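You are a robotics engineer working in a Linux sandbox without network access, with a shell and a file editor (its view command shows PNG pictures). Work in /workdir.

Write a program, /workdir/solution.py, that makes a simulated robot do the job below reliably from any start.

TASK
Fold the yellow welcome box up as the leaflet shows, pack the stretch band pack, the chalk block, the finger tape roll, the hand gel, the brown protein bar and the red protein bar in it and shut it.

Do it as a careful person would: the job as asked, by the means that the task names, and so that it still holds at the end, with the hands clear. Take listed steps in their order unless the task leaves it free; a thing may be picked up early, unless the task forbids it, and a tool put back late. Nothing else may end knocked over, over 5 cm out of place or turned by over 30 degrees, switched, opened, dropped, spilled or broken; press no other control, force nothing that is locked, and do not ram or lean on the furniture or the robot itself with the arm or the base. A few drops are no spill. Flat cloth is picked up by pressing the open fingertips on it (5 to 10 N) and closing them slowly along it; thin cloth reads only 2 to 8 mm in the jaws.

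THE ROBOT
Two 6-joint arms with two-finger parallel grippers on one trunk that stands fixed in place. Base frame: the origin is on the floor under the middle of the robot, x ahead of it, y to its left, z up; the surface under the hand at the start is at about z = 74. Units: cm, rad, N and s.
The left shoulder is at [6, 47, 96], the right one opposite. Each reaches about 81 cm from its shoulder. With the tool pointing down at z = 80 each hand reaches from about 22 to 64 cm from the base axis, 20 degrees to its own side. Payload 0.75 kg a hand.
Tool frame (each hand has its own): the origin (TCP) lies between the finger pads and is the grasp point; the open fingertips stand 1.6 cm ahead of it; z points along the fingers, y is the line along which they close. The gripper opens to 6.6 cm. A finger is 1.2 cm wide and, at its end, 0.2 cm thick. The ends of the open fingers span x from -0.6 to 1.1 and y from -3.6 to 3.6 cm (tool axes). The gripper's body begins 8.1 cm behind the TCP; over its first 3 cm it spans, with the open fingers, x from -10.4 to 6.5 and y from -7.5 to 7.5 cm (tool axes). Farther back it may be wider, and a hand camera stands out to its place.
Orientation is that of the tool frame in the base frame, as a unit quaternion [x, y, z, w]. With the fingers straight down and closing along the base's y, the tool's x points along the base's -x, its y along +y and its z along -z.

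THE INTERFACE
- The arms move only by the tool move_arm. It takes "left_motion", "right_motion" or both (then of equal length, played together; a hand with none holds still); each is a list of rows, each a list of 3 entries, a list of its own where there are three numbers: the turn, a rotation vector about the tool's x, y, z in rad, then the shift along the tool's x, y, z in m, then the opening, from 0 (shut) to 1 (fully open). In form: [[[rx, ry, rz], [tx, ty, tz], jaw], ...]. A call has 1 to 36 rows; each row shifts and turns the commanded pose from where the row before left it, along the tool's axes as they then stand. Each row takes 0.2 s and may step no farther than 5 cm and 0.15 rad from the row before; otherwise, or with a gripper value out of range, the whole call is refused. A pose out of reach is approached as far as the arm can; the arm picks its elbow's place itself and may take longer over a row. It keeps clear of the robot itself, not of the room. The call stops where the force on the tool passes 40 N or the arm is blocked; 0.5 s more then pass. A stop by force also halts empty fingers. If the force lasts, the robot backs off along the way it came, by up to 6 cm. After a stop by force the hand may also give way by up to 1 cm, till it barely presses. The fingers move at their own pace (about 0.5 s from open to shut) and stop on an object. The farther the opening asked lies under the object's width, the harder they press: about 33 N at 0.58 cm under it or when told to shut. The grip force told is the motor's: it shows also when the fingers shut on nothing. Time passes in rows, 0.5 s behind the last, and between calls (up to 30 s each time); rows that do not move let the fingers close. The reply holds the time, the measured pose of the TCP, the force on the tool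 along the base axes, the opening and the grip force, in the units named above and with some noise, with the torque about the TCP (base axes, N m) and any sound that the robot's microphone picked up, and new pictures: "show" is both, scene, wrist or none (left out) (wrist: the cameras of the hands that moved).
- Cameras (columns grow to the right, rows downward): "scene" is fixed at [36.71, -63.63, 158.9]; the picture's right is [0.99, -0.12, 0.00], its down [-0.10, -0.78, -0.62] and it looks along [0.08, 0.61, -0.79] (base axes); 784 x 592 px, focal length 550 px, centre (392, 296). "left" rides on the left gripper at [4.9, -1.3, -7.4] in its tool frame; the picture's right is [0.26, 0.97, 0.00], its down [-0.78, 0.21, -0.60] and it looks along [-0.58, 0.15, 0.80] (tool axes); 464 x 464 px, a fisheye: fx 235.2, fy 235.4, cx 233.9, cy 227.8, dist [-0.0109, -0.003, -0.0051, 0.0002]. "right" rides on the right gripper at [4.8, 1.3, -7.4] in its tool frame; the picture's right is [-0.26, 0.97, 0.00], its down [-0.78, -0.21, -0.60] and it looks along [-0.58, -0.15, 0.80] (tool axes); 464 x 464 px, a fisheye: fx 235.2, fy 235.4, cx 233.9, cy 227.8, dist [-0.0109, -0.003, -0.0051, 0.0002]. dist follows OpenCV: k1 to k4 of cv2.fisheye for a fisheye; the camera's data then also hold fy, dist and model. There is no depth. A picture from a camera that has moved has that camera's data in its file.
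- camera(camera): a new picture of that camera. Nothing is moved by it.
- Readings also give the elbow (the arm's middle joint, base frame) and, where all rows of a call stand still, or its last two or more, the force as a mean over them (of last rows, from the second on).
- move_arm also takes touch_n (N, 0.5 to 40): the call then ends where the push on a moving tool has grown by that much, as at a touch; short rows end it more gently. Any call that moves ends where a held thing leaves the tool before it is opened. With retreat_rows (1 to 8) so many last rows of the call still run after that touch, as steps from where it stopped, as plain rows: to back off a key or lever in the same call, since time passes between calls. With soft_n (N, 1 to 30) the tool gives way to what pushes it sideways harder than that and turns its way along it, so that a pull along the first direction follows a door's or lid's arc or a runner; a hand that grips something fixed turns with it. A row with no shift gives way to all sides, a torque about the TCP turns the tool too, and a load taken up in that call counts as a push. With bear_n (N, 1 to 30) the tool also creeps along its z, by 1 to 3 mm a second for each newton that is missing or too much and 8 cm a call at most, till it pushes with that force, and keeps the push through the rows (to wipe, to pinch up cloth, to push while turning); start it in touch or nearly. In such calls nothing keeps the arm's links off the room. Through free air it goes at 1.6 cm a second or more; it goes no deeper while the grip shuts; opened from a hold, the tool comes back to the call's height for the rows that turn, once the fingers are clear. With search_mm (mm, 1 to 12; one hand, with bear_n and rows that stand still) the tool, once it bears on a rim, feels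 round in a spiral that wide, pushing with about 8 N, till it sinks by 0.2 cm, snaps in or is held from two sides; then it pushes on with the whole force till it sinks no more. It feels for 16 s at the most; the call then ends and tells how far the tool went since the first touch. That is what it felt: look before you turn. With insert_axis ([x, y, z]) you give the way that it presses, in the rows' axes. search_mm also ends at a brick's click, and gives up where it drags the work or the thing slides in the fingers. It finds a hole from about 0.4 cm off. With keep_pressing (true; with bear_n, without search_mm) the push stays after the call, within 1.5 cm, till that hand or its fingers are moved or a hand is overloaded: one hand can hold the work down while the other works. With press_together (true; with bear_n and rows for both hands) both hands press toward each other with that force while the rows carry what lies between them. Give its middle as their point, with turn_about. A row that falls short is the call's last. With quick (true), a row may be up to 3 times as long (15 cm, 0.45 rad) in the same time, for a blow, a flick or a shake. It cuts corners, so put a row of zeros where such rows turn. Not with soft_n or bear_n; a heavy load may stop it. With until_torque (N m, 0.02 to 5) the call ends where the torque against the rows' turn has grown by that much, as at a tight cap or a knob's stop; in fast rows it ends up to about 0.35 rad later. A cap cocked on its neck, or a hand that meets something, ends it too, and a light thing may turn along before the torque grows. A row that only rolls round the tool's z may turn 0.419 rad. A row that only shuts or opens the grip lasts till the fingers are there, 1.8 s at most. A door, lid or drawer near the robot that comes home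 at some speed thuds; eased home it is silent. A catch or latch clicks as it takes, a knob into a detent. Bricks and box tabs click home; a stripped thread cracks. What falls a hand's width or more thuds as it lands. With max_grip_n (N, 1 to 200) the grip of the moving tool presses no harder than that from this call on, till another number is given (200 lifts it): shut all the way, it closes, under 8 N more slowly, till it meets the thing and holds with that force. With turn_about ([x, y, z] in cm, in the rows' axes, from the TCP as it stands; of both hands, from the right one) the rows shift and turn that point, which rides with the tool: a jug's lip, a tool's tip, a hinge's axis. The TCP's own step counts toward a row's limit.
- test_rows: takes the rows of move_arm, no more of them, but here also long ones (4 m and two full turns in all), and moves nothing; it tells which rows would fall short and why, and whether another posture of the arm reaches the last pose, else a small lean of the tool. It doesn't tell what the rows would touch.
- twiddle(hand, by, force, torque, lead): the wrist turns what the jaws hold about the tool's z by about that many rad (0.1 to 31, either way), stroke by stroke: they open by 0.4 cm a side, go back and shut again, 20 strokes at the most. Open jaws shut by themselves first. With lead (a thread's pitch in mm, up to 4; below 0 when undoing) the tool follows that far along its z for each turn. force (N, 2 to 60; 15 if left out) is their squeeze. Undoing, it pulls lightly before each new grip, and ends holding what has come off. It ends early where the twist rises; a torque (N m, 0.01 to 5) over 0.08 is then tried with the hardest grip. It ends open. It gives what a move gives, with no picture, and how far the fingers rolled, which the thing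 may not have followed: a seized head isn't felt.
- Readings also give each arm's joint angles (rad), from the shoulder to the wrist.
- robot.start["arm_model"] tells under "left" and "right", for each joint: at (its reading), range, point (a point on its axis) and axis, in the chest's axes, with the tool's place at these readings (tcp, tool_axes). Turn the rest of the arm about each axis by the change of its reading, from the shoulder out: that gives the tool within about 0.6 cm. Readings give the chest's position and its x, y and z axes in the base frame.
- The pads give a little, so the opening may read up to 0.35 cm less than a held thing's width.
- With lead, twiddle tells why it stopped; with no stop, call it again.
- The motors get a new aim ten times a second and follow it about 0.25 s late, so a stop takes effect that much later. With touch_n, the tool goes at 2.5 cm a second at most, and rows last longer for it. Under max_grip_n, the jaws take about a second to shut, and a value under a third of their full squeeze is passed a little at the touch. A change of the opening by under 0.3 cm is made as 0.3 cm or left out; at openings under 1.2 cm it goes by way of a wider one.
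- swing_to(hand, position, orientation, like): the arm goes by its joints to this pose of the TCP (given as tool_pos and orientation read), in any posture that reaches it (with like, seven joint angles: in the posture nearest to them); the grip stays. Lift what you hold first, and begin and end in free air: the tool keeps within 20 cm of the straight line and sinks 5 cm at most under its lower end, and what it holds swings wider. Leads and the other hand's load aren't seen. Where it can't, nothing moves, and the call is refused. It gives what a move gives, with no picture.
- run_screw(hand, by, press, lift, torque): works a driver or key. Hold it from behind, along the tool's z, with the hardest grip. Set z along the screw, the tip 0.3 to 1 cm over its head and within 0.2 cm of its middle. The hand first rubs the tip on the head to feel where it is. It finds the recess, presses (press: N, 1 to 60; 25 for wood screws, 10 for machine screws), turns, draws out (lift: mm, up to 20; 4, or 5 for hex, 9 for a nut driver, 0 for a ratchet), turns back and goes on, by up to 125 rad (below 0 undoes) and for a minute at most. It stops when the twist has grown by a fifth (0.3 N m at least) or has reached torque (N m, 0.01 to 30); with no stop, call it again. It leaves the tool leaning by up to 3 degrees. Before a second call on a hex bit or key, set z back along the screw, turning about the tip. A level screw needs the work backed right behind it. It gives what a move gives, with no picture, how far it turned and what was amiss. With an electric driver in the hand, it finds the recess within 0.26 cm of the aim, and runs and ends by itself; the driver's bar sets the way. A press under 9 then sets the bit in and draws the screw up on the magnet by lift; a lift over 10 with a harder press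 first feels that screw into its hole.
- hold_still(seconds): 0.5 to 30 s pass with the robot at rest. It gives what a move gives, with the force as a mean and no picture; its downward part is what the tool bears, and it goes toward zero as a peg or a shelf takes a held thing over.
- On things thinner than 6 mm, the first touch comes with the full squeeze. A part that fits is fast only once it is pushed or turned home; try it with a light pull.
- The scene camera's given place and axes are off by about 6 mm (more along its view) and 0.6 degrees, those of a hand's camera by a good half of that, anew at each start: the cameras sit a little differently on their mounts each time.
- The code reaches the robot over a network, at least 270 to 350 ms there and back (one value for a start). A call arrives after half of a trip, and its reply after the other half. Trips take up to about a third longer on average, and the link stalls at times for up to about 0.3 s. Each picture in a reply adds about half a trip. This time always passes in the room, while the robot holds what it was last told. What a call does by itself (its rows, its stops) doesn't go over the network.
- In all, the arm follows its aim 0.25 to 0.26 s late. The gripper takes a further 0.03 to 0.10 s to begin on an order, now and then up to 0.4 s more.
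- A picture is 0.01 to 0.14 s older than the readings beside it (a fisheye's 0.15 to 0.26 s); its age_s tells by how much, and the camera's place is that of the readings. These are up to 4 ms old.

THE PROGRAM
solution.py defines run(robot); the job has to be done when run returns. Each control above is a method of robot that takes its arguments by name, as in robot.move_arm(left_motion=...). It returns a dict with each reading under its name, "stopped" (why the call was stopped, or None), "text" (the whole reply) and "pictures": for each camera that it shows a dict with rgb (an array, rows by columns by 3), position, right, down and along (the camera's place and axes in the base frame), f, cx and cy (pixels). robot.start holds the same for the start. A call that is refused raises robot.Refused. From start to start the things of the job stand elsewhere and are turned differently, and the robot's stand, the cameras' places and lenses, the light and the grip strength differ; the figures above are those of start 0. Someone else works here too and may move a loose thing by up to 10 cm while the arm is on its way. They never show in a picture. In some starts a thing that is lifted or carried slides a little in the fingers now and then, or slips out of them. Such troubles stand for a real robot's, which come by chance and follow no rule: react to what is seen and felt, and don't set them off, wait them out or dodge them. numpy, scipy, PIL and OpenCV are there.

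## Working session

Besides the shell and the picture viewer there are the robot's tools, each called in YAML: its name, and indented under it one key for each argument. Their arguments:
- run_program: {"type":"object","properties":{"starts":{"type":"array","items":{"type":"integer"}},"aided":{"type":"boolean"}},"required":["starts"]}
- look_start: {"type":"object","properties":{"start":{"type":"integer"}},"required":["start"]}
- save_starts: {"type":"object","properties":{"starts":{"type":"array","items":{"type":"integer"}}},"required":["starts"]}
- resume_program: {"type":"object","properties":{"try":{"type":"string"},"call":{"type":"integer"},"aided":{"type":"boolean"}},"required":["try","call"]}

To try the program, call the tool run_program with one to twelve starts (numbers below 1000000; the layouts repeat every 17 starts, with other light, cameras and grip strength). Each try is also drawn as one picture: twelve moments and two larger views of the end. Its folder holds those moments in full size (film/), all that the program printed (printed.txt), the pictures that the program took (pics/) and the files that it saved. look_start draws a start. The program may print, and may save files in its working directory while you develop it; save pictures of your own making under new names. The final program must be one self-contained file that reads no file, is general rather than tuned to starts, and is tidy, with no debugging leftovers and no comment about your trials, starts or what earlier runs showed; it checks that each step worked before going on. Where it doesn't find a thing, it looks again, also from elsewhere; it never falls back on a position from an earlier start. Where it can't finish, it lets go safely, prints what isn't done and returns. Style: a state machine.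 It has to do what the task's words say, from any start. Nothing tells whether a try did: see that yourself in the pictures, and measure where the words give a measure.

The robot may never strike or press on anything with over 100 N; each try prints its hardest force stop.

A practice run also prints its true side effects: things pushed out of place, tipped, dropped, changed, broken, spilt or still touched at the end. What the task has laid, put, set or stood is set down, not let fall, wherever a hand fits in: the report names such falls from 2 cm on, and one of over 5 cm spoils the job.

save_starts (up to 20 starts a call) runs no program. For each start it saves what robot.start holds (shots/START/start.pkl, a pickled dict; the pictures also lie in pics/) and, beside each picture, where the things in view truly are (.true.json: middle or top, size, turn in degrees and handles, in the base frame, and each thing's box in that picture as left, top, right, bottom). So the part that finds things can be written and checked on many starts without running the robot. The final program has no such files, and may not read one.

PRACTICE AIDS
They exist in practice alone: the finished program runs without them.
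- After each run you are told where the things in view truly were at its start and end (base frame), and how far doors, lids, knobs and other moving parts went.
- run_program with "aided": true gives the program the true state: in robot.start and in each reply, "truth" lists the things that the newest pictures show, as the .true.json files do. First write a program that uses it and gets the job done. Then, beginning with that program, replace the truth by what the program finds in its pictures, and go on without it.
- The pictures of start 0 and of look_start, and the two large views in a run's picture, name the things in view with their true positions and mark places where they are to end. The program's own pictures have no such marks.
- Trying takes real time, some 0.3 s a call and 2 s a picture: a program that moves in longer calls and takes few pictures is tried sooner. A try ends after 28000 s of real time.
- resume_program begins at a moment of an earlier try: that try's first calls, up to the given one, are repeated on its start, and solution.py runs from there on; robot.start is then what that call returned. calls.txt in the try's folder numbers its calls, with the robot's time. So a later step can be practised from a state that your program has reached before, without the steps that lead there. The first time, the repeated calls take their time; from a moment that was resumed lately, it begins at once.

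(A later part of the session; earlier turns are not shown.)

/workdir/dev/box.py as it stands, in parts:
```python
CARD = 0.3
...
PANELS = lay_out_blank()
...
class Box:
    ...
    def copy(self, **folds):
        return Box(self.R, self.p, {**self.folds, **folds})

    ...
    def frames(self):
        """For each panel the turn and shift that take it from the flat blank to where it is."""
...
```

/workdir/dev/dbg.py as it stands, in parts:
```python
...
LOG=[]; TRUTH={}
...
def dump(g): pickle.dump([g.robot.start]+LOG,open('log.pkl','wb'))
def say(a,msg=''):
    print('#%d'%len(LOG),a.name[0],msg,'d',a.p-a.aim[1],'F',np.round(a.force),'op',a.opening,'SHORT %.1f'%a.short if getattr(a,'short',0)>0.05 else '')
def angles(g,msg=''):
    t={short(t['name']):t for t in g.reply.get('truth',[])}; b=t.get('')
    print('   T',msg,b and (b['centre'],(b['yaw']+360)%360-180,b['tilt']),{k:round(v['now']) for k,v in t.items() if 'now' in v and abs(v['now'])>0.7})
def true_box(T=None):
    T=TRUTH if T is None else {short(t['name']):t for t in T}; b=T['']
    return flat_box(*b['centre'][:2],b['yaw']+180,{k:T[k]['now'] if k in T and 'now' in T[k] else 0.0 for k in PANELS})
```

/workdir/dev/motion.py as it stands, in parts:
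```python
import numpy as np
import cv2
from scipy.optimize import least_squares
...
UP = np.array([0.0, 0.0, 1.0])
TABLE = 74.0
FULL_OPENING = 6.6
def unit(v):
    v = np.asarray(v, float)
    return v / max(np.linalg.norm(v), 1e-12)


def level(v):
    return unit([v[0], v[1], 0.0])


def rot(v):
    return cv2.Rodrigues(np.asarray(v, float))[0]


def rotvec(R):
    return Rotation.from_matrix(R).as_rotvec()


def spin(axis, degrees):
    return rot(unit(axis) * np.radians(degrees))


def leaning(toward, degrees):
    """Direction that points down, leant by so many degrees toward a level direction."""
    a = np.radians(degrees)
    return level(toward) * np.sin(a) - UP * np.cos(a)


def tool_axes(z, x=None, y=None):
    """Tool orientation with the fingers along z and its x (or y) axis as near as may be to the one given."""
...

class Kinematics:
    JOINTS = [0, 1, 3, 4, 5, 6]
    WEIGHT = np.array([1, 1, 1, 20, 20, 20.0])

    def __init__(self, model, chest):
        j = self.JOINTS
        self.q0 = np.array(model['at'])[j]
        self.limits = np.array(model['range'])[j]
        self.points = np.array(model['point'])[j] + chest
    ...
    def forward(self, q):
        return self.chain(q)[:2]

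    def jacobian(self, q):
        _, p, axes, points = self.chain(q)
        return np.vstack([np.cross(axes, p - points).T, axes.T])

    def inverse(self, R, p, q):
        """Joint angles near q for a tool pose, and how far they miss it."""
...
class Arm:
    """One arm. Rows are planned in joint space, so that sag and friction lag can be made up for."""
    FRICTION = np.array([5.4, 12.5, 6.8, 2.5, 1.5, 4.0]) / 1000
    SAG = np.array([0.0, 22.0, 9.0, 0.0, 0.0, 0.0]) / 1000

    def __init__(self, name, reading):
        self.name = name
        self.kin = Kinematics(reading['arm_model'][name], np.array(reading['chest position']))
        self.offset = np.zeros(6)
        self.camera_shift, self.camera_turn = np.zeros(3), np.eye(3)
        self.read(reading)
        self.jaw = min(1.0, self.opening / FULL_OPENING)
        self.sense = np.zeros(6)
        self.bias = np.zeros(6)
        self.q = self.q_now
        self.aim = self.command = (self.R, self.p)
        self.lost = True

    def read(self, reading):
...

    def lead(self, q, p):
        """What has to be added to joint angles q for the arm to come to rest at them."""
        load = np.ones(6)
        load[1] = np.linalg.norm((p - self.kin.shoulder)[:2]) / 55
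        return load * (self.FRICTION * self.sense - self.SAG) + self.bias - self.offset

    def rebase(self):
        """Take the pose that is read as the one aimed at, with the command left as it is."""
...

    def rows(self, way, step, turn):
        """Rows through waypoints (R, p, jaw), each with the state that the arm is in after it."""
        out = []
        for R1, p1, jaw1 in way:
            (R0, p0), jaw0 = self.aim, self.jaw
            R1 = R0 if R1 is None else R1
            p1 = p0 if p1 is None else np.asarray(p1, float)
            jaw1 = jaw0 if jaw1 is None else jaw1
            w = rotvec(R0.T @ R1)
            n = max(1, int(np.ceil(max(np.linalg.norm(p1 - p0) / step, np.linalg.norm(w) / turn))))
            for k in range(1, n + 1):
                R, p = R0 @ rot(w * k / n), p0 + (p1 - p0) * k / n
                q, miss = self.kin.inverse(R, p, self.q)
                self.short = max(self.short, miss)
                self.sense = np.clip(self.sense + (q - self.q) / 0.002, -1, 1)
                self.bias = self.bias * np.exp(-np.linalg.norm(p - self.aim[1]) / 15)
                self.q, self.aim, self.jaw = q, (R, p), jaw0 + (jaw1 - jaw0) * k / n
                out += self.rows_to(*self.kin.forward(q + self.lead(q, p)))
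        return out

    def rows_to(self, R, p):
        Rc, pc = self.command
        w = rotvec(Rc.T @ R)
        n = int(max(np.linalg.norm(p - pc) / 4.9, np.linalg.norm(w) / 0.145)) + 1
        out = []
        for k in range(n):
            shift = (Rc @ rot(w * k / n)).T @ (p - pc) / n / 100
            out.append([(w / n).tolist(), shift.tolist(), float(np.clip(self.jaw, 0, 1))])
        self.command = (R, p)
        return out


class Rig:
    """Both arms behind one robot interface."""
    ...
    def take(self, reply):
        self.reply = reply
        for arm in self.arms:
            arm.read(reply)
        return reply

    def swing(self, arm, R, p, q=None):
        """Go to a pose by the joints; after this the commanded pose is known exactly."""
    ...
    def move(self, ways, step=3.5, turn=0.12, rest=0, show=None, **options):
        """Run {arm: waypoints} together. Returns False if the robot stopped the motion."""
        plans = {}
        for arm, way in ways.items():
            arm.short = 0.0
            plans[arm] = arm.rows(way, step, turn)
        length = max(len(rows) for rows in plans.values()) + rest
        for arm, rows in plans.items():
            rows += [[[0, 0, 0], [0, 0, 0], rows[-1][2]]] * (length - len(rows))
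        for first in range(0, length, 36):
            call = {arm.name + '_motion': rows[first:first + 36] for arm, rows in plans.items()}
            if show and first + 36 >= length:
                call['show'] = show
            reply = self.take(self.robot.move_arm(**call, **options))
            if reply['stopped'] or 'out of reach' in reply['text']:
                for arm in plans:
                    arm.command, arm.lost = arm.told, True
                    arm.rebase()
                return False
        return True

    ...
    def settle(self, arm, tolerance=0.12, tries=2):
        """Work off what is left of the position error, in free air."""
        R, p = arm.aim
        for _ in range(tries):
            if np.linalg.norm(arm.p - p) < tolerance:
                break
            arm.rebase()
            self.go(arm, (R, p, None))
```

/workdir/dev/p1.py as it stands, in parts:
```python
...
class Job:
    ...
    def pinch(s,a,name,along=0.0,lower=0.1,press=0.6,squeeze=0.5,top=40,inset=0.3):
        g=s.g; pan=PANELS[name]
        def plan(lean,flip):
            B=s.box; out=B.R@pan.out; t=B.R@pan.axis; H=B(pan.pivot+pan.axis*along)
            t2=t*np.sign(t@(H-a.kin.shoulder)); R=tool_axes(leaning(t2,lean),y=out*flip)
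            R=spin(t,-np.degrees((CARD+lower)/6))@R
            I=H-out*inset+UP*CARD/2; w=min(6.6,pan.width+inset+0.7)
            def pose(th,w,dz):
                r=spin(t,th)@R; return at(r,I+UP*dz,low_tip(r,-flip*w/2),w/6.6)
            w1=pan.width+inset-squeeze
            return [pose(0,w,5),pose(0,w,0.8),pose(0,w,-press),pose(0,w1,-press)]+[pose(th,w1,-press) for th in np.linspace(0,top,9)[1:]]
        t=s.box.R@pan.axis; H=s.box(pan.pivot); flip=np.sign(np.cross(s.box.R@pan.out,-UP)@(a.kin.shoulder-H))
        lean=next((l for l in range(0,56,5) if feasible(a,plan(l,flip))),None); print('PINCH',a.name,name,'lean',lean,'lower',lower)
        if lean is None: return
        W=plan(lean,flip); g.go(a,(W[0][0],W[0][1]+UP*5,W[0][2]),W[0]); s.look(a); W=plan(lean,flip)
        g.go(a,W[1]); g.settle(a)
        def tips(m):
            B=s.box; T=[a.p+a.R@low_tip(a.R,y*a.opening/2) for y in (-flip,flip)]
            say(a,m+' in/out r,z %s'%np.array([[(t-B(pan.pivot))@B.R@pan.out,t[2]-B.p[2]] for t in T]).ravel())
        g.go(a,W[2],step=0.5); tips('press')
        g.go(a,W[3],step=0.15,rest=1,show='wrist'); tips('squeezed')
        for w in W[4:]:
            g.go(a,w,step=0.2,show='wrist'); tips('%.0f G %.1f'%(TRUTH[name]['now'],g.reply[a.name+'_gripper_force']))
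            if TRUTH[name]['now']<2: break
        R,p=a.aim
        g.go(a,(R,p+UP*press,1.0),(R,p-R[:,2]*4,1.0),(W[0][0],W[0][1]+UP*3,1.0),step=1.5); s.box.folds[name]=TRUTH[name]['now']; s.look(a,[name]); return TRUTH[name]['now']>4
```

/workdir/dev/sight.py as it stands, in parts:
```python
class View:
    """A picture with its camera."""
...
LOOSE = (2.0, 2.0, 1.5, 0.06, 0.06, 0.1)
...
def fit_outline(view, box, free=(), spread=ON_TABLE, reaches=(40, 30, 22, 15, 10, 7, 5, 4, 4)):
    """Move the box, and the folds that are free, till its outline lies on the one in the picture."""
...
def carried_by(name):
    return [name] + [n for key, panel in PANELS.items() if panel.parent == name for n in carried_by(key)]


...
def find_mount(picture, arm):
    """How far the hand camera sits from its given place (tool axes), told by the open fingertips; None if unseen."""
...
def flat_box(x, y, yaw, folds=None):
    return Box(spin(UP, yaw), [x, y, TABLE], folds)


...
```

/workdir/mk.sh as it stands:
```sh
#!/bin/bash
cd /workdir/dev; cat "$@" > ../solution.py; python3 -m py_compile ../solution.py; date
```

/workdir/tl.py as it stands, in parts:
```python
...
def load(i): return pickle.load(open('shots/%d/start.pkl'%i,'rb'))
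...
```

```bash
cd /workdir && python3 - <<'E'
s=open('dev/motion.py').read()
s=s.replace("import numpy as np\n","from collections import namedtuple\nfrom itertools import product\n\nimport numpy as np\n",1)
s=s.replace('''class Kinematics:''','''Pose = namedtuple('Pose', 'R p jaw load', defaults=(None, None, None, np.zeros(6)))


def lowest_corner(R, y=0.0):
    """The lowest point of a fingertip's end, in the tool's axes."""
    return np.array([0.42 - 0.52 * np.clip(R[2, 0] / 0.1, -1, 1), y, 1.6])


def touching(R, point, jaw=0.0, finger=0, force=(0, 0, 0)):
    """The pose in which a fingertip (-1, 1, or 0 for both) lies at a point and pushes with a force."""
    reach = R @ lowest_corner(R, finger * jaw / 2)
    return Pose(R, point - reach, jaw, np.r_[force, np.cross(reach, force)])


def raised(pose, height):
    return Pose(pose.R, pose.p + UP * height, pose.jaw)


class Kinematics:''')
s=s.replace('''    SAG = np.array([0.0, 22.0, 9.0, 0.0, 0.0, 0.0]) / 1000
''','''    SAG = np.array([0.0, 22.0, 9.0, 0.0, 0.0, 0.0]) / 1000
    STIFFNESS = np.array([70, 285, 165, 40, 60, 15.0]) * 100
''')
s=s.replace("self.jaw = min(1.0, self.opening / FULL_OPENING)","self.jaw = self.opening\n        self.load = np.zeros(6)")
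a=s.index("    def lead(self"); b=s.index("    def rows_to(")
s=s[:a]+'''    def lead(self, q, p):
        """What has to be added to joint angles q for the arm to come to rest at them, bearing its load."""
        weight = np.ones(6)
        weight[1] = np.linalg.norm((p - self.kin.shoulder)[:2]) / 55
        give = self.kin.jacobian(q).T @ self.load / self.STIFFNESS
        return weight * (self.FRICTION * self.sense - self.SAG) + give + self.bias - self.offset

    def rebase(self):
        """Take the pose that is read as the one aimed at, with the command left as it is."""
        q_command = self.kin.inverse(*self.command, self.q_now)[0]
        self.bias += q_command - self.q_now - self.lead(self.q_now, self.p)
        self.q, self.aim = self.q_now, (self.R, self.p)

    def rows(self, way, step, turn):
        """Rows that lead through poses; what a pose leaves open stays as it is."""
        out = []
        for R1, p1, jaw1, load1 in way:
            (R0, p0), jaw0, load0 = self.aim, self.jaw, self.load
            R1 = R0 if R1 is None else R1
            p1 = p0 if p1 is None else np.asarray(p1, float)
            jaw1 = jaw0 if jaw1 is None else jaw1
            w = rotvec(R0.T @ R1)
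            n = 1 + int(max(np.linalg.norm(p1 - p0) / step, np.linalg.norm(w) / turn, np.linalg.norm((load1 - load0)[:3]) / 6))
            for t in np.arange(1, n + 1) / n:
                R, p = R0 @ rot(w * t), p0 + (p1 - p0) * t
                q, miss = self.kin.inverse(R, p, self.q)
                self.short = max(self.short, miss)
                self.sense = np.clip(self.sense + (q - self.q) / 0.002, -1, 1)
                self.bias = self.bias * np.exp(-np.linalg.norm(p - self.aim[1]) / 10)
                self.q, self.aim = q, (R, p)
                self.jaw, self.load = jaw0 + (jaw1 - jaw0) * t, load0 + (load1 - load0) * t
                out += self.rows_to(*self.kin.forward(q + self.lead(q, p)))
        return out

'''+s[b:]
s=s.replace("float(np.clip(self.jaw, 0, 1))","float(np.clip(self.jaw / FULL_OPENING, 0, 1))")
s=s.replace("""                    arm.command, arm.lost = arm.told, True
""","""                    arm.command, arm.lost, arm.load = arm.told, True, np.zeros(6)
""")
s=s.replace("self.go(arm, (R, p, None))","self.go(arm, Pose(R, p))")
s+='''
    def picture(self, arm):
        self.go(arm, Pose(load=arm.load), show='wrist')
        return self.reply['pictures'][arm.name]
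'''
open('dev/motion.py','w').write(s)
E
cat > dev/plan.py <<'E'


ARM_REACH = 60.2
WRIST = 20.0
STAND = (19.5, 79.0, 83.8)
FINGER_BALLS = np.array([[0.3, 0.4, 0.0, 0.7], [0.2, 0.9, -1.6, 1.2], [0, 1.5, -3.7, 1.8], [0, 2.0, -6.0, 2.3],
                         [0.2, 1.8, -8.5, 2.6]])
BODY_BALLS = np.array([[0.2, -2.5, -9.7, 3.0], [0.2, 2.5, -9.7, 3.0], [4.7, 0, -9.0, 2.4], [-5.5, 0, -10.8, 2.8],
                       [-8.2, 0, -10.8, 2.8], [0, 0, -13.5, 3.8], [0, 0, -17, 3.2], [0, 0, -WRIST, 3.5]])
TIP_BALLS = 4


def balls(arm, poses):
    """Balls (x, y, z, radius) that wrap the hand and forearm in each pose; those at the fingertips come first."""
    out = []
    for R, p, jaw, _ in poses:
        finger = FINGER_BALLS + [0, jaw / 2, 0, 0]
        hand = np.vstack([np.stack([finger, finger * [1, -1, 1, 1]], 1).reshape(-1, 4), BODY_BALLS])
        hand[:, :3] = hand[:, :3] @ R.T + p
        span = hand[-1, :3] - arm.kin.shoulder
        rise = np.sqrt(max(ARM_REACH ** 2 - span @ span, 0)) / 2
        toward_elbow = unit(UP * rise - span / 2)
        out.append(np.vstack([hand] + [np.r_[hand[-1, :3] + toward_elbow * d, 3.2] for d in (6, 12, 18)]))
    return np.array(out)


def gap_between(a, b):
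    a, b = a.reshape(-1, 4), b.reshape(-1, 4)
    return (np.linalg.norm(a[:, None, :3] - b[:, :3], axis=-1) - a[:, None, 3] - b[:, 3]).min()


def gap_to_box(body, box, skip=()):
    body, gap = body.reshape(-1, 4), np.inf
    for name, (R, t) in box.frames().items():
        panel = PANELS[name]
        if name not in skip and (panel.outline @ R[2, :2] + t[2]).max() > TABLE + 0.8:
            own = (body[:, :3] - t) @ R
            beside = (own[:, :2] @ panel.normals.T - panel.offsets).max(1).clip(0)
            gap = min(gap, (np.hypot(beside, own[:, 2] - CARD / 2) - body[:, 3]).min() - CARD / 2)
    return gap


def margins(arm, poses, box, skip=(), others=None):
    """What is to spare, in cm, in reach and toward the table, the robot's stand, the box and the other arm."""
    body = balls(arm, poses)
    upper = body[:, TIP_BALLS:].reshape(-1, 4)
    wrists = np.array([p - R[:, 2] * WRIST for R, p, _, _ in poses])
    off_stand = np.hypot((upper[:, 0] - STAND[0]).clip(0), (upper[:, 2] - STAND[2]).clip(0))
    return np.array([(ARM_REACH - np.linalg.norm(wrists - arm.kin.shoulder, axis=1).max() - 1.0) * 0.7,
                     (upper[:, 2] - upper[:, 3]).min() - TABLE,
                     (off_stand - upper[:, 3]).min(),
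                     FAR_LIMIT - (upper[:, 0] + upper[:, 3] - 0.3 * (upper[:, 2] - TABLE)).max(),
                     gap_to_box(body, box, skip),
                     np.inf if others is None else gap_between(body, others) - 1.5])


FAR_LIMIT = 66.0


def followable(arm, poses):
    q = arm.q
    for R, p, _, _ in poses:
        q, miss = arm.kin.inverse(R, p, q)
        if miss > 0.02 or q[1] > 1.14 or abs(q[4]) < 0.12:
            return False
    return True


def choose(arm, options, poses_of, box, skip=(), others=None, dislike=lambda *option: 0.0, enough=1.5):
    """The option whose poses leave the most to spare, and how much that is; None if the arm can follow none."""
    rated = []
    for option in options:
        spare = margins(arm, poses_of(*option), box, skip, others)
        rated.append((min(spare.min(), enough) + 0.1 * np.minimum(spare, 4).mean() - dislike(*option), spare.min(), option))
    for _, spare, option in sorted(rated, key=lambda entry: -entry[0])[:25]:
        if spare > -0.5 and followable(arm, poses_of(*option)):
            return option, spare
    return None, -np.inf


class Hinge:
    """A panel's hinge as it lies in the room: out points along the unfolded panel, up the way it folds."""

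    def __init__(self, box, name):
        panel = PANELS[name]
        R, t = box.frames()[panel.parent]
        self.middle, self.axis, self.out, self.up = R @ panel.pivot + t, R @ panel.axis, R @ panel.out, R @ UP
        self.width = panel.width
        self.length = np.ptp(panel.outline @ panel.axis[:2])

    def radial(self, degrees):
        return spin(self.axis, degrees) @ self.out

    def point(self, along, radius, degrees, behind=0.0):
        """A point beside the panel's back when it is folded by so many degrees."""
        return self.middle + self.axis * along + self.radial(degrees) * radius - self.radial(degrees + 90) * behind

    def tool(self, arm, tilt, lean):
        """Jaws across a level hinge, leant along it away from the shoulder and tilted about it; and the outer finger."""
        away = self.axis * np.sign(self.axis @ (self.middle - arm.kin.shoulder))
        R = spin(self.axis, tilt) @ tool_axes(leaning(away, lean), x=-away)
        return R, np.sign(R[:, 1] @ self.out)

    def torque(self, degrees, rest):
        """About what the crease resists with, in N cm."""
        return CREASE_STIFFNESS * self.length * np.clip(degrees - rest, 0, 0.43 * degrees + 5.7)


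CREASE_STIFFNESS = 0.04


def rest_after(peak):
    return 0.57 * (peak - 10)


def peak_for(rest):
    return rest / 0.57 + 10
E
cat > dev/hands.py <<'E'


class Setback(Exception):
    """A step did not go as planned and may be tried again."""


class Hands:
    """What the two hands can do to the card."""
    SAFE = TABLE + 9.5

    def __init__(self, robot):
        self.rig = Rig(robot)
        self.left, self.right = self.rig.arms
        self.box = None

    def other(self, arm):
        return self.right if arm is self.left else self.left

    def go(self, arm, *way, **options):
        if not self.rig.go(arm, *way, **options):
            raise Setback(f'the {arm.name} arm was stopped')

    def tip_height(self, pose):
        return min((pose.p + pose.R @ lowest_corner(pose.R, y))[2] for y in (-3.3, 3.3))

    def above(self, pose):
        return raised(pose, max(0.0, self.SAFE - self.tip_height(pose)))

    def lift(self, arm):
        self.rig.go(arm, Pose(), self.above(Pose(*arm.aim, arm.jaw)))
        if arm.lost:
            self.rig.swing(arm, arm.R, arm.p + UP * 1.5)

    def travel(self, arm, pose):
        start = self.above(Pose(*arm.aim, arm.jaw))
        if arm.lost:
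            self.lift(arm)
            start = Pose()
        self.go(arm, start, self.above(pose), pose)

    def park(self, arm):
        p = np.array([33, np.sign(arm.kin.shoulder[1]) * 30, TABLE + 20])
        if np.linalg.norm(arm.aim[1] - p) > 1:
            self.travel(arm, Pose(tool_axes(-UP, x=-level(p - arm.kin.shoulder)), p, FULL_OPENING))

    def calibrate(self):
        sightings = []
        for arm in self.rig.arms:
            self.park(self.other(arm))
            side, shots = np.sign(arm.kin.shoulder[1]), []
            for (u, v, z), lean, bank, roll in (((0, 5, 15), 10, 0, 0), ((-8, 2, 11), 0, 15, 60),
                                                ((6, 8, 12), 30, -15, -50), ((8, -6, 11), 35, 10, 30)):
                p = self.box(u, v * side - 6, z)
                away = level(p - arm.kin.shoulder)
                R = spin(away, bank * side) @ tool_axes(leaning(away, lean), x=-away) @ spin(UP, roll * side)
                self.travel(arm, Pose(R, p, FULL_OPENING))
                picture = self.rig.picture(arm)
                shots.append((View(picture), arm.told[0], arm.q_now, find_mount(picture, arm)))
            arm.camera_shift = np.median([mount for *_, mount in shots if mount is not None], 0)
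            for view, R, q, _ in shots:
                view.eye = view.eye + R @ arm.camera_shift
                seen, agreement, covariance = fit_outline(view, self.box, spread=LOOSE)
                if agreement > 0.7:
                    sightings.append((arm, q, seen, covariance))
        self.box = calibrate(self.rig.arms, sightings, self.box)
        self.rig.take(self.rig.reply)
        for arm in self.rig.arms:
            arm.rebase()

    def look(self, arm, free=()):
        view = arm.view(self.rig.picture(arm))
        seen, agreement, covariance = fit_outline(view, self.box, free)
        self.box = flat_box(*seen.p[:2], seen.yaw, seen.folds)
        return agreement, covariance

    def survey(self, arm, u, v, free=()):
        """Look down at a place of the box."""
        def poses(lean):
            away = level(self.box(u, v) - arm.kin.shoulder)
            return [Pose(tool_axes(leaning(away, lean), x=-away), self.box(u, v, 13) + away * 4, FULL_OPENING)]
        option, _ = choose(arm, product(range(10, 50, 5)), poses, self.box, dislike=lambda lean: lean / 100)
        self.travel(arm, poses(*(option or (45,)))[0])
        return self.look(arm, free)

    def pressing(self, arm, point, lean, roll, force=0.0):
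        away = level(point - arm.kin.shoulder)
        return touching(tool_axes(leaning(away, lean), x=-away) @ spin(UP, roll), point, force=-UP * force)

    def drag(self, goal, spots):
        """Slide the card to a goal with a fingertip of each hand on it, at spots {arm: (u, v)}."""
        start = self.box
        turn = (goal.yaw - start.yaw + 180) % 360 - 180
        stages = [flat_box(*(start.p + (goal.p - start.p) * t)[:2], start.yaw + turn * t, start.folds)
                  for t in np.linspace(0, 1, 9)]
        ways = {}
        for arm, spot in spots.items():
            def poses(lean, roll, stages=stages[::8]):
                return [self.pressing(arm, stage(*spot, CARD), lean, roll) for stage in stages]
            option, _ = choose(arm, product(range(10, 50, 5), (-30, 0, 30)), lambda *o: poses(*o)[:1], start,
                               dislike=lambda lean, roll: lean / 200 - min(0, margins(arm, poses(lean, roll)[1:], goal).min() - 1))
            if option is None:
                raise Setback('the card is out of reach')
            first = poses(*option)[0]
            pull = unit(goal(*spot) - start(*spot)) * 2.2
            ways[arm] = [first] + [touching(first.R, stage(*spot, CARD - 0.1), force=pull * (k > 0) - UP * 5)
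                                   for k, stage in enumerate(stages)]
            self.travel(arm, raised(first, 1.0))
        done = self.rig.move({arm: way[:2] for arm, way in ways.items()}, step=0.6)
        done = done and self.rig.move({arm: way[2:] for arm, way in ways.items()}, step=2.0)
        self.rig.move({arm: [raised(Pose(arm.aim[0], arm.p, 0.0), 1.0), self.above(Pose(arm.aim[0], arm.p, 0.0))] for arm in ways})
        self.box = goal.copy(**start.folds) if done else start

    def hold(self, arm, spots, work, skip=()):
        """Press the card down at the best of some spots (u, v), clear of the poses in which the other arm will work."""
        others = balls(self.other(arm), work)

        def poses(spot, lean, roll):
            return [self.pressing(arm, self.box(*spot, CARD), lean, roll)]
        option, spare = choose(arm, product(spots, range(10, 50, 6), (-50, -25, 0, 25, 50)), poses, self.box, skip, others,
                               lambda spot, lean, roll: 0.15 * spots.index(spot) + lean / 200 + abs(roll) / 500)
        note('hold', arm.name, option, spare)
        if option is None:
            raise Setback('there is no room to hold the card')
        spot, lean, roll = option
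        self.travel(arm, raised(poses(*option)[0], 0.8))
        self.go(arm, poses(*option)[0], self.pressing(arm, self.box(*spot, CARD - 0.1), lean, roll, 18.0), step=0.5)
        say(arm, 'holding')

    def pinch_up(self, arm, name, alongs, top=45):
        """Start a flat flap: one fingertip pins the card behind the crease, the other nips the edge and swings it up."""
        def stages(along, lean, level_by=0.0):
            hinge = Hinge(self.box, name)
            inset = min(1.2, FULL_OPENING - hinge.width - 0.35)
            wide, narrow = min(FULL_OPENING, hinge.width + inset + 0.5), hinge.width + inset
            pin = hinge.point(along, -inset, 0, -0.05)

            def pose(tilt, jaw, press):
                R, outer = hinge.tool(arm, tilt + level_by - np.degrees(0.22 / wide), lean)
                return touching(R, pin, jaw, -outer, -UP * press)
            nip = [pose(tilt, narrow - 0.25, 16)._replace(jaw=narrow - 1.0) for tilt in np.linspace(0, top, 10)]
            return [pose(0, wide, 0), pose(0, wide, 16)] + nip

        option, spare = choose(arm, product(alongs, range(0, 41, 5)), lambda *o: stages(*o)[::5] + stages(*o)[-1:], self.box, [name],
                               dislike=lambda along, lean: 0.1 * alongs.index(along) + lean / 50, enough=1.0)
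        note('pinch', arm.name, name, option, spare)
        if option is None:
            raise Setback(f'the {name} is out of reach')
        self.travel(arm, raised(stages(*option)[0], 5.5))
        self.look(arm)
        way = stages(*option)
        self.go(arm, raised(way[0], 0.6))
        self.rig.settle(arm)
        self.go(arm, *way[:2], step=0.4)
        level_by = 0.0
        for _ in range(2):
            error = np.degrees(rotvec(arm.R @ way[1].R.T) @ Hinge(self.box, name).axis)
            say(arm, 'pinned, tilt error %.2f' % error)
            if abs(error) < 0.45:
                break
            level_by -= error
            self.go(arm, stages(*option, level_by)[1])
        way = stages(*option, level_by)
        self.go(arm, way[2], rest=4, max_grip_n=9)
        say(arm, 'nipped G %.1f' % self.rig.reply[arm.name + '_gripper_force'])
        self.go(arm, *way[3:], step=0.5)
        say(arm, 'top G %.1f' % self.rig.reply[arm.name + '_gripper_force'])
        held = self.rig.reply[arm.name + '_gripper_force'] > 4
        R, p = arm.aim
        self.go(arm, Pose(R, p + UP * 0.4), Pose(jaw=FULL_OPENING), Pose(R, p - R[:, 2] * 3 + UP * 2), step=1.5, max_grip_n=200)
        self.box.folds[name] = rest_after(top) if held else 0.0
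        return held

    def sweep_poses(self, arm, name, peak, along, tilt, lean, count=16):
        """Poses in which the outer finger's pad takes a flap from where it rests to a peak angle."""
        hinge, rest = Hinge(self.box, name), self.box.folds[name]
        R, outer = hinge.tool(arm, -tilt, lean)
        flush = 85 - tilt
        depth = np.clip(hinge.width * np.sin(np.radians(min(rest, 90))) - 0.5, 0.3, 1.2)
        poses = []
        for angle in np.linspace(rest, peak, count):
            tip = hinge.point(along, hinge.width, angle, CARD / 2) - hinge.radial(max(angle, flush)) * depth
            push = hinge.radial(angle + 90) * hinge.torque(angle, rest) / (hinge.width - depth * (angle > flush))
            poses.append(touching(R, tip, FULL_OPENING, outer, push - hinge.radial(angle) * 3 * np.clip((60 - angle) / 20, 0, 1)))
        return [Pose(R, poses[0].p + hinge.out * 1.2, FULL_OPENING)] + poses

    def fold_over(self, arm, name, alongs, spots, peak):
        """Fold a started flap far past upright, so that it springs back to about upright."""
        option, spare = choose(arm, product(alongs, (10, 15, 20, 25), range(15, 46, 5)),
                               lambda *o: self.sweep_poses(arm, name, peak, *o, count=5), self.box, carried_by(name),
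                               dislike=lambda along, tilt, lean: 0.1 * alongs.index(along) + abs(tilt - 20) / 30 + abs(lean - 25) / 100)
        note('sweep', arm.name, name, option, spare)
        if option is None:
            raise Setback(f'the {name} is out of reach')
        way = self.sweep_poses(arm, name, peak, *option, count=6)
        self.travel(arm, raised(way[0], 6))
        self.hold(self.other(arm), spots(option[0]), way + [raised(pose, 6) for pose in way])
        self.look(arm, [name])
        way = self.sweep_poses(arm, name, peak, *option)
        self.go(arm, way[0], step=2)
        for k in range(1, len(way), 4):
            self.go(arm, *way[k:k + 4], step=0.8, show='wrist')
            say(arm, 'sweep load %s' % arm.load[:3]); angles(self.rig)
        self.box.folds[name] = rest_after(peak)
        back = self.sweep_poses(arm, name, peak, *option, count=6)[::-1]
        self.go(arm, *[raised(pose, 0.3) for pose in back], step=1.5)
        self.lift(arm)
        self.look(arm, [name])
E
cat >> dev/dbg.py <<'E'
def note(*a): print('#%d'%len(LOG),*[np.round(x,2) if isinstance(x,float) else x for x in a])
_look=Hands.look
def _l(s,a,free=()):
    q,C=_look(s,a,free); b=s.box
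    print('   V',b.p[:2],'%.1f q %.2f'%(b.yaw,q),{k:round(b.folds[k]) for k in free},'sd',np.sqrt(np.diag(C))[:2],np.round(np.degrees(np.sqrt(np.diag(C))[5:]),1),end=''); angles(s.rig)
    LOG[-1]['box']=(b.p,b.yaw,dict(b.folds))
    if USE_TRUE_FOLDS:
        for k in b.folds:
            if k in TRUTH and 'now' in TRUTH[k]: b.folds[k]=TRUTH[k]['now']
    return q,C
Hands.look=_l
USE_TRUE_FOLDS=True
E
cat > dev/e6.py <<'E'
def place(h,x,y,yaw,spots):
    for k in range(3):
        if np.linalg.norm(h.box.p[:2]-[x,y])<1.2 and abs(h.box.yaw-yaw)<4: break
        h.drag(flat_box(x,y,yaw),spots); h.look(h.right)
def run(robot):
    h=Hands(robot); g=h.rig; L,R=g.arms; h.box=true_box(robot.start['truth'])
    try:
        h.calibrate()
        place(h,42.5,-5,-18,{L:(-3,12),R:(0,-22)})
        h.park(L)
        h.pinch_up(R,'far side',[3,5,0])
        h.fold_over(R,'far side',[3,5,0],lambda al:[(-4,-al),(-6,-al),(-4,2-al),(-6,2-al),(-4,4-al)],160)
        h.park(R)
        h.pinch_up(L,'near side',[3,5,0])
        h.fold_over(L,'near side',[3,5,0],lambda al:[(4,al),(6,al),(4,al-2),(6,al-2),(4,al-4),(2,al-6)],160)
        h.park(R); h.look(L)
    finally: dump(g)
E
./mk.sh motion.py box.py sight.py plan.py hands.py dbg.py e6.py; python3 -c "
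import numpy as np
exec(open('dev/motion.py').read()); exec(open('dev/box.py').read())
for n in ('far side','near side','far wing','near wing','tuck','inner'): print(n,PANELS[n].axis)"
```

```text
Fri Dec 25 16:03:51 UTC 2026
far side [ 0. -1.  0.]
near side [ 0.  1. -0.]
far wing [ 0. -1.  0.]
near wing [ 0.  1. -0.]
tuck [-1.  0.  0.]
inner [1. 0. 0.]
```

run_program:
  starts: [0]
  aided: true

```text
start 0: the program ran to its end; ended at 185 s after 79 calls; force stops 0; side effects: none; picture: runs/016_start0/film.png
truly, at the start (base frame, cm): yellow welcome box middle [43.5, -4.7, 74.1], turned 175.0 degrees; stretch band pack middle [49.8, 33.3, 75.0], turned 0.0 degrees; yellow welcome box inside top [43.4, -4.9, 74.3], turned 175.0 degrees; chalk block middle [46.4, 23.7, 75.1], turned -64.0 degrees; finger tape roll middle [63.5, 34.5, 75.2], turned -74.0 degrees; hand gel middle [57.1, 26.1, 75.0], turned -20.0 degrees; brown protein bar middle [32.9, 22.7, 74.9], turned -3.0 degrees; red protein bar middle [36.6, 33.2, 74.9], turned -24.0 degrees; yellow welcome box right side middle [30.1, -3.5, 74.1], turned to 0.0 degrees (shut 90.0, open 0.0); yellow welcome box right front ear middle [31.2, 7.7, 74.1], turned to -0.0 degrees (shut 90.0, open 0.0); yellow welcome box right back ear middle [29.1, -14.7, 74.1], turned to 0.0 degrees (shut 90.0, open 0.0); yellow welcome box front wall middle [44.6, 6.6, 74.1], turned to -0.0 degrees (shut 90.0, open 0.0); yellow welcome box wall top middle [44.8, 9.7, 74.1], turned to -0.0 degrees (shut 90.0, open 0.0); small yellow plate middle [56.5, 40.5, 78.6], turned 0.0 degrees; medium green plate middle [56.5, 44.9, 79.6], turned 0.0 degrees; yellow welcome box inner wall middle [45.1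, 12.7, 74.1], turned to -0.0 degrees (shut 90.0, open 0.0)
truly, at the end (base frame, cm): yellow welcome box middle [42.4, -5.6, 74.1], turned 163.0 degrees; stretch band pack middle [49.8, 33.3, 75.0], turned 0.0 degrees; yellow welcome box inside top [42.3, -5.8, 74.3], turned 163.0 degrees; chalk block middle [46.4, 23.7, 75.1], turned -64.0 degrees; finger tape roll middle [63.5, 34.5, 75.2], turned -74.0 degrees; hand gel middle [57.1, 26.1, 75.0], turned -20.0 degrees; brown protein bar middle [32.9, 22.7, 74.9], turned -3.0 degrees; red protein bar middle [36.6, 33.2, 74.9], turned -24.0 degrees; yellow welcome box right side middle [31.8, -2.3, 76.9], turned to 81.6 degrees (shut 90.0, open 0.0); yellow welcome box right front ear middle [33.5, 8.5, 76.6], turned to -33.4 degrees (shut 90.0, open 0.0); yellow welcome box right back ear middle [27.1, -12.1, 76.6], turned to -33.8 degrees (shut 90.0, open 0.0); yellow welcome box front wall middle [45.8, 5.3, 74.2], turned to 0.1 degrees (shut 90.0, open 0.0); yellow welcome box wall top middle [46.7, 8.3, 74.2], turned to -0.0 degrees (shut 90.0, open 0.0); yellow welcome box lid middle [35.7, -26.9, 74.1], turned to -0.0 degrees (shut 90.0, open 0.0); yellow welcome box lid flap middle [32.6, -36.9, 74.2], turned to 0.1 degrees (shut 90.0, open 0.0); yellow welcome box inner wall middle [47.6, 11.1, 74.2], turned to -0.1 degrees (shut 90.0, open 0.0)
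truly, parts that move: yellow welcome box right side turns from 90 (shut) to 0 (open) degrees: 0 at the start, 0 to 150.7 on the way, 81.6 at the end; yellow welcome box right front ear turns from 90 (shut) to 0 (open) degrees: -0 at the start, -37.1 to -0 on the way, -33.4 at the end; yellow welcome box right back ear turns from 90 (shut) to 0 (open) degrees: 0 at the start, -33.8 to 0.1 on the way, -33.8 at the end; yellow welcome box front wall turns from 90 (shut) to 0 (open) degrees: -0 at the start, -0 to 0.5 on the way, 0.1 at the end; yellow welcome box wall top turns from 90 (shut) to 0 (open) degrees: -0 at the start, -0 to 0.1 on the way, -0 at the end; yellow welcome box inner wall turns from 90 (shut) to 0 (open) degrees: -0 at the start, -0.1 to -0 on the way, -0.1 at the end; yellow welcome box right lid wing turns from 90 (shut) to 0 (open) degrees: 0 at the start, 0 to 0.1 on the way, 0.1 at the end; yellow welcome box lid turns from 90 (shut) to 0 (open) degrees: 0 at the start, -0.1 to 0 on the way, -0 at the end
(3, 20, 35) 1.53
#46 hold left ((-4, -3), 40, 25) 1.55
#48 l holding d [-0.1   0.1   0.09] F [ 3. -4. 19.] op 0.0 
   V [42.72 -6.  ] -17.2 q 0.99 {'far side': 3} sd [0.11 0.34] [0.3 3.1]   T  ([43.1, -5.4, 74.1], -17.0, 0) {'far side': 2}
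#51 r sweep load [-3.68  1.14  0.37] d [ 0.14 -0.28 -0.35] F [16.  4. -5.] op 6.6 
   T  ([43.0, -5.4, 74.1], -17.0, 0) {'far side': 28}
#52 r sweep load [-4.53  1.4   1.21] d [-0.1  -0.12  0.01] F [12.  1. -3.] op 6.6 
   T  ([43.0, -5.4, 74.1], -17.0, 0) {'far side': 76}
#53 r sweep load [-6.09  1.88 -3.37] d [-1.24  0.57 -0.56] F [11.  2. -3.] op 6.6 
   T  ([43.0, -5.4, 74.1], -17.0, 0) {'far side': 133}
#54 r sweep load [-3.11  0.96 -8.95] d [-1.84  0.08 -1.43] F [2. 1. 2.] op 6.6 
   T  ([43.0, -5.4, 74.1], -17.0, 0) {'far side': 66}
   V [43.24 -6.14] -17.4 q 0.95 {'far side': 68} sd [0.29 0.32] [0.3 4.3]   T  ([43.0, -5.4, 74.1], -17.0, 0) {'far side': 62}
#58 pinch left near side (5, 40) 1.04
   V [41.83 -5.3 ] -18.4 q 0.93 {} sd [0.32 0.93] [0.5]   T  ([42.4, -4.4, 74.1], -17.0, 0) {}
#63 l pinned, tilt error 0.25 d [-0.18  0.01  0.11] F [-2.  4. 22.] op 6.54 
#64 l nipped G 9.2 d [-0.15 -0.02  0.11] F [-3.  4. 21.] op 5.86 
#65 l top G 2.3 d [-0.28  0.11  0.03] F [-8.  9. 26.] op 5.3 
#66 sweep left near side (3, 20, 35) 1.54
#67 hold right ((6, 1), 46, 0) 1.54
#69 r holding d [-0.31  0.28  0.07] F [ 2.  3. 17.] op 0.0 
   V [42.46 -5.62] -18.8 q 0.82 {'near side': 10} sd [0.61 0.86] [ 1.3 17. ]   T  ([42.7, -4.7, 74.1], -17.0, 0) {'far side': 62, 'near side': 19}
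#72 l sweep load [ 3.41 -1.16  0.73] d [ 0.02  0.08 -0.25] F [-4.  0. -7.] op 6.6 
   T  ([42.7, -4.7, 74.1], -17.0, 0) {'near side': 49, 'far side': 62}
#73 l sweep load [ 6.15 -2.1   0.59] d [0.75 0.2  0.3 ] F [-9.  5.  1.] op 6.6 
   T  ([42.7, -4.7, 74.1], -17.0, 0) {'near side': 98, 'far side': 62}
#74 l sweep load [ 7.21 -2.46 -4.84] d [1.29 0.65 0.13] F [-10.   6.   4.] op 6.6 
   T  ([42.7, -4.7, 74.1], -17.0, 0) {'far side': 62, 'near side': 135}
#75 l sweep load [  3.73  -1.27 -10.82] d [0.75 0.58 1.05] F [-12.  15.  25.] op 6.6 
   T  ([43.0, -4.9, 74.1], -17.0, 0) {'near side': 151, 'far side': 62, 'near front ear': -37}
   V [42.32 -5.25] -17.9 q 0.70 {'near side': 85} sd [0.23 0.6 ] [1.  1.7]   T  ([43.0, -4.9, 74.1], -17.0, 0) {'far side': 62, 'near side': 82, 'near front ear': -34}
   V [41.98 -5.7 ] -18.4 q 0.92 {} sd [0.12 0.32] [0.6]   T  ([42.4, -5.6, 74.1], -17.0, 0) {'near side': 82, 'near front ear': -33, 'near back ear': -34}
```

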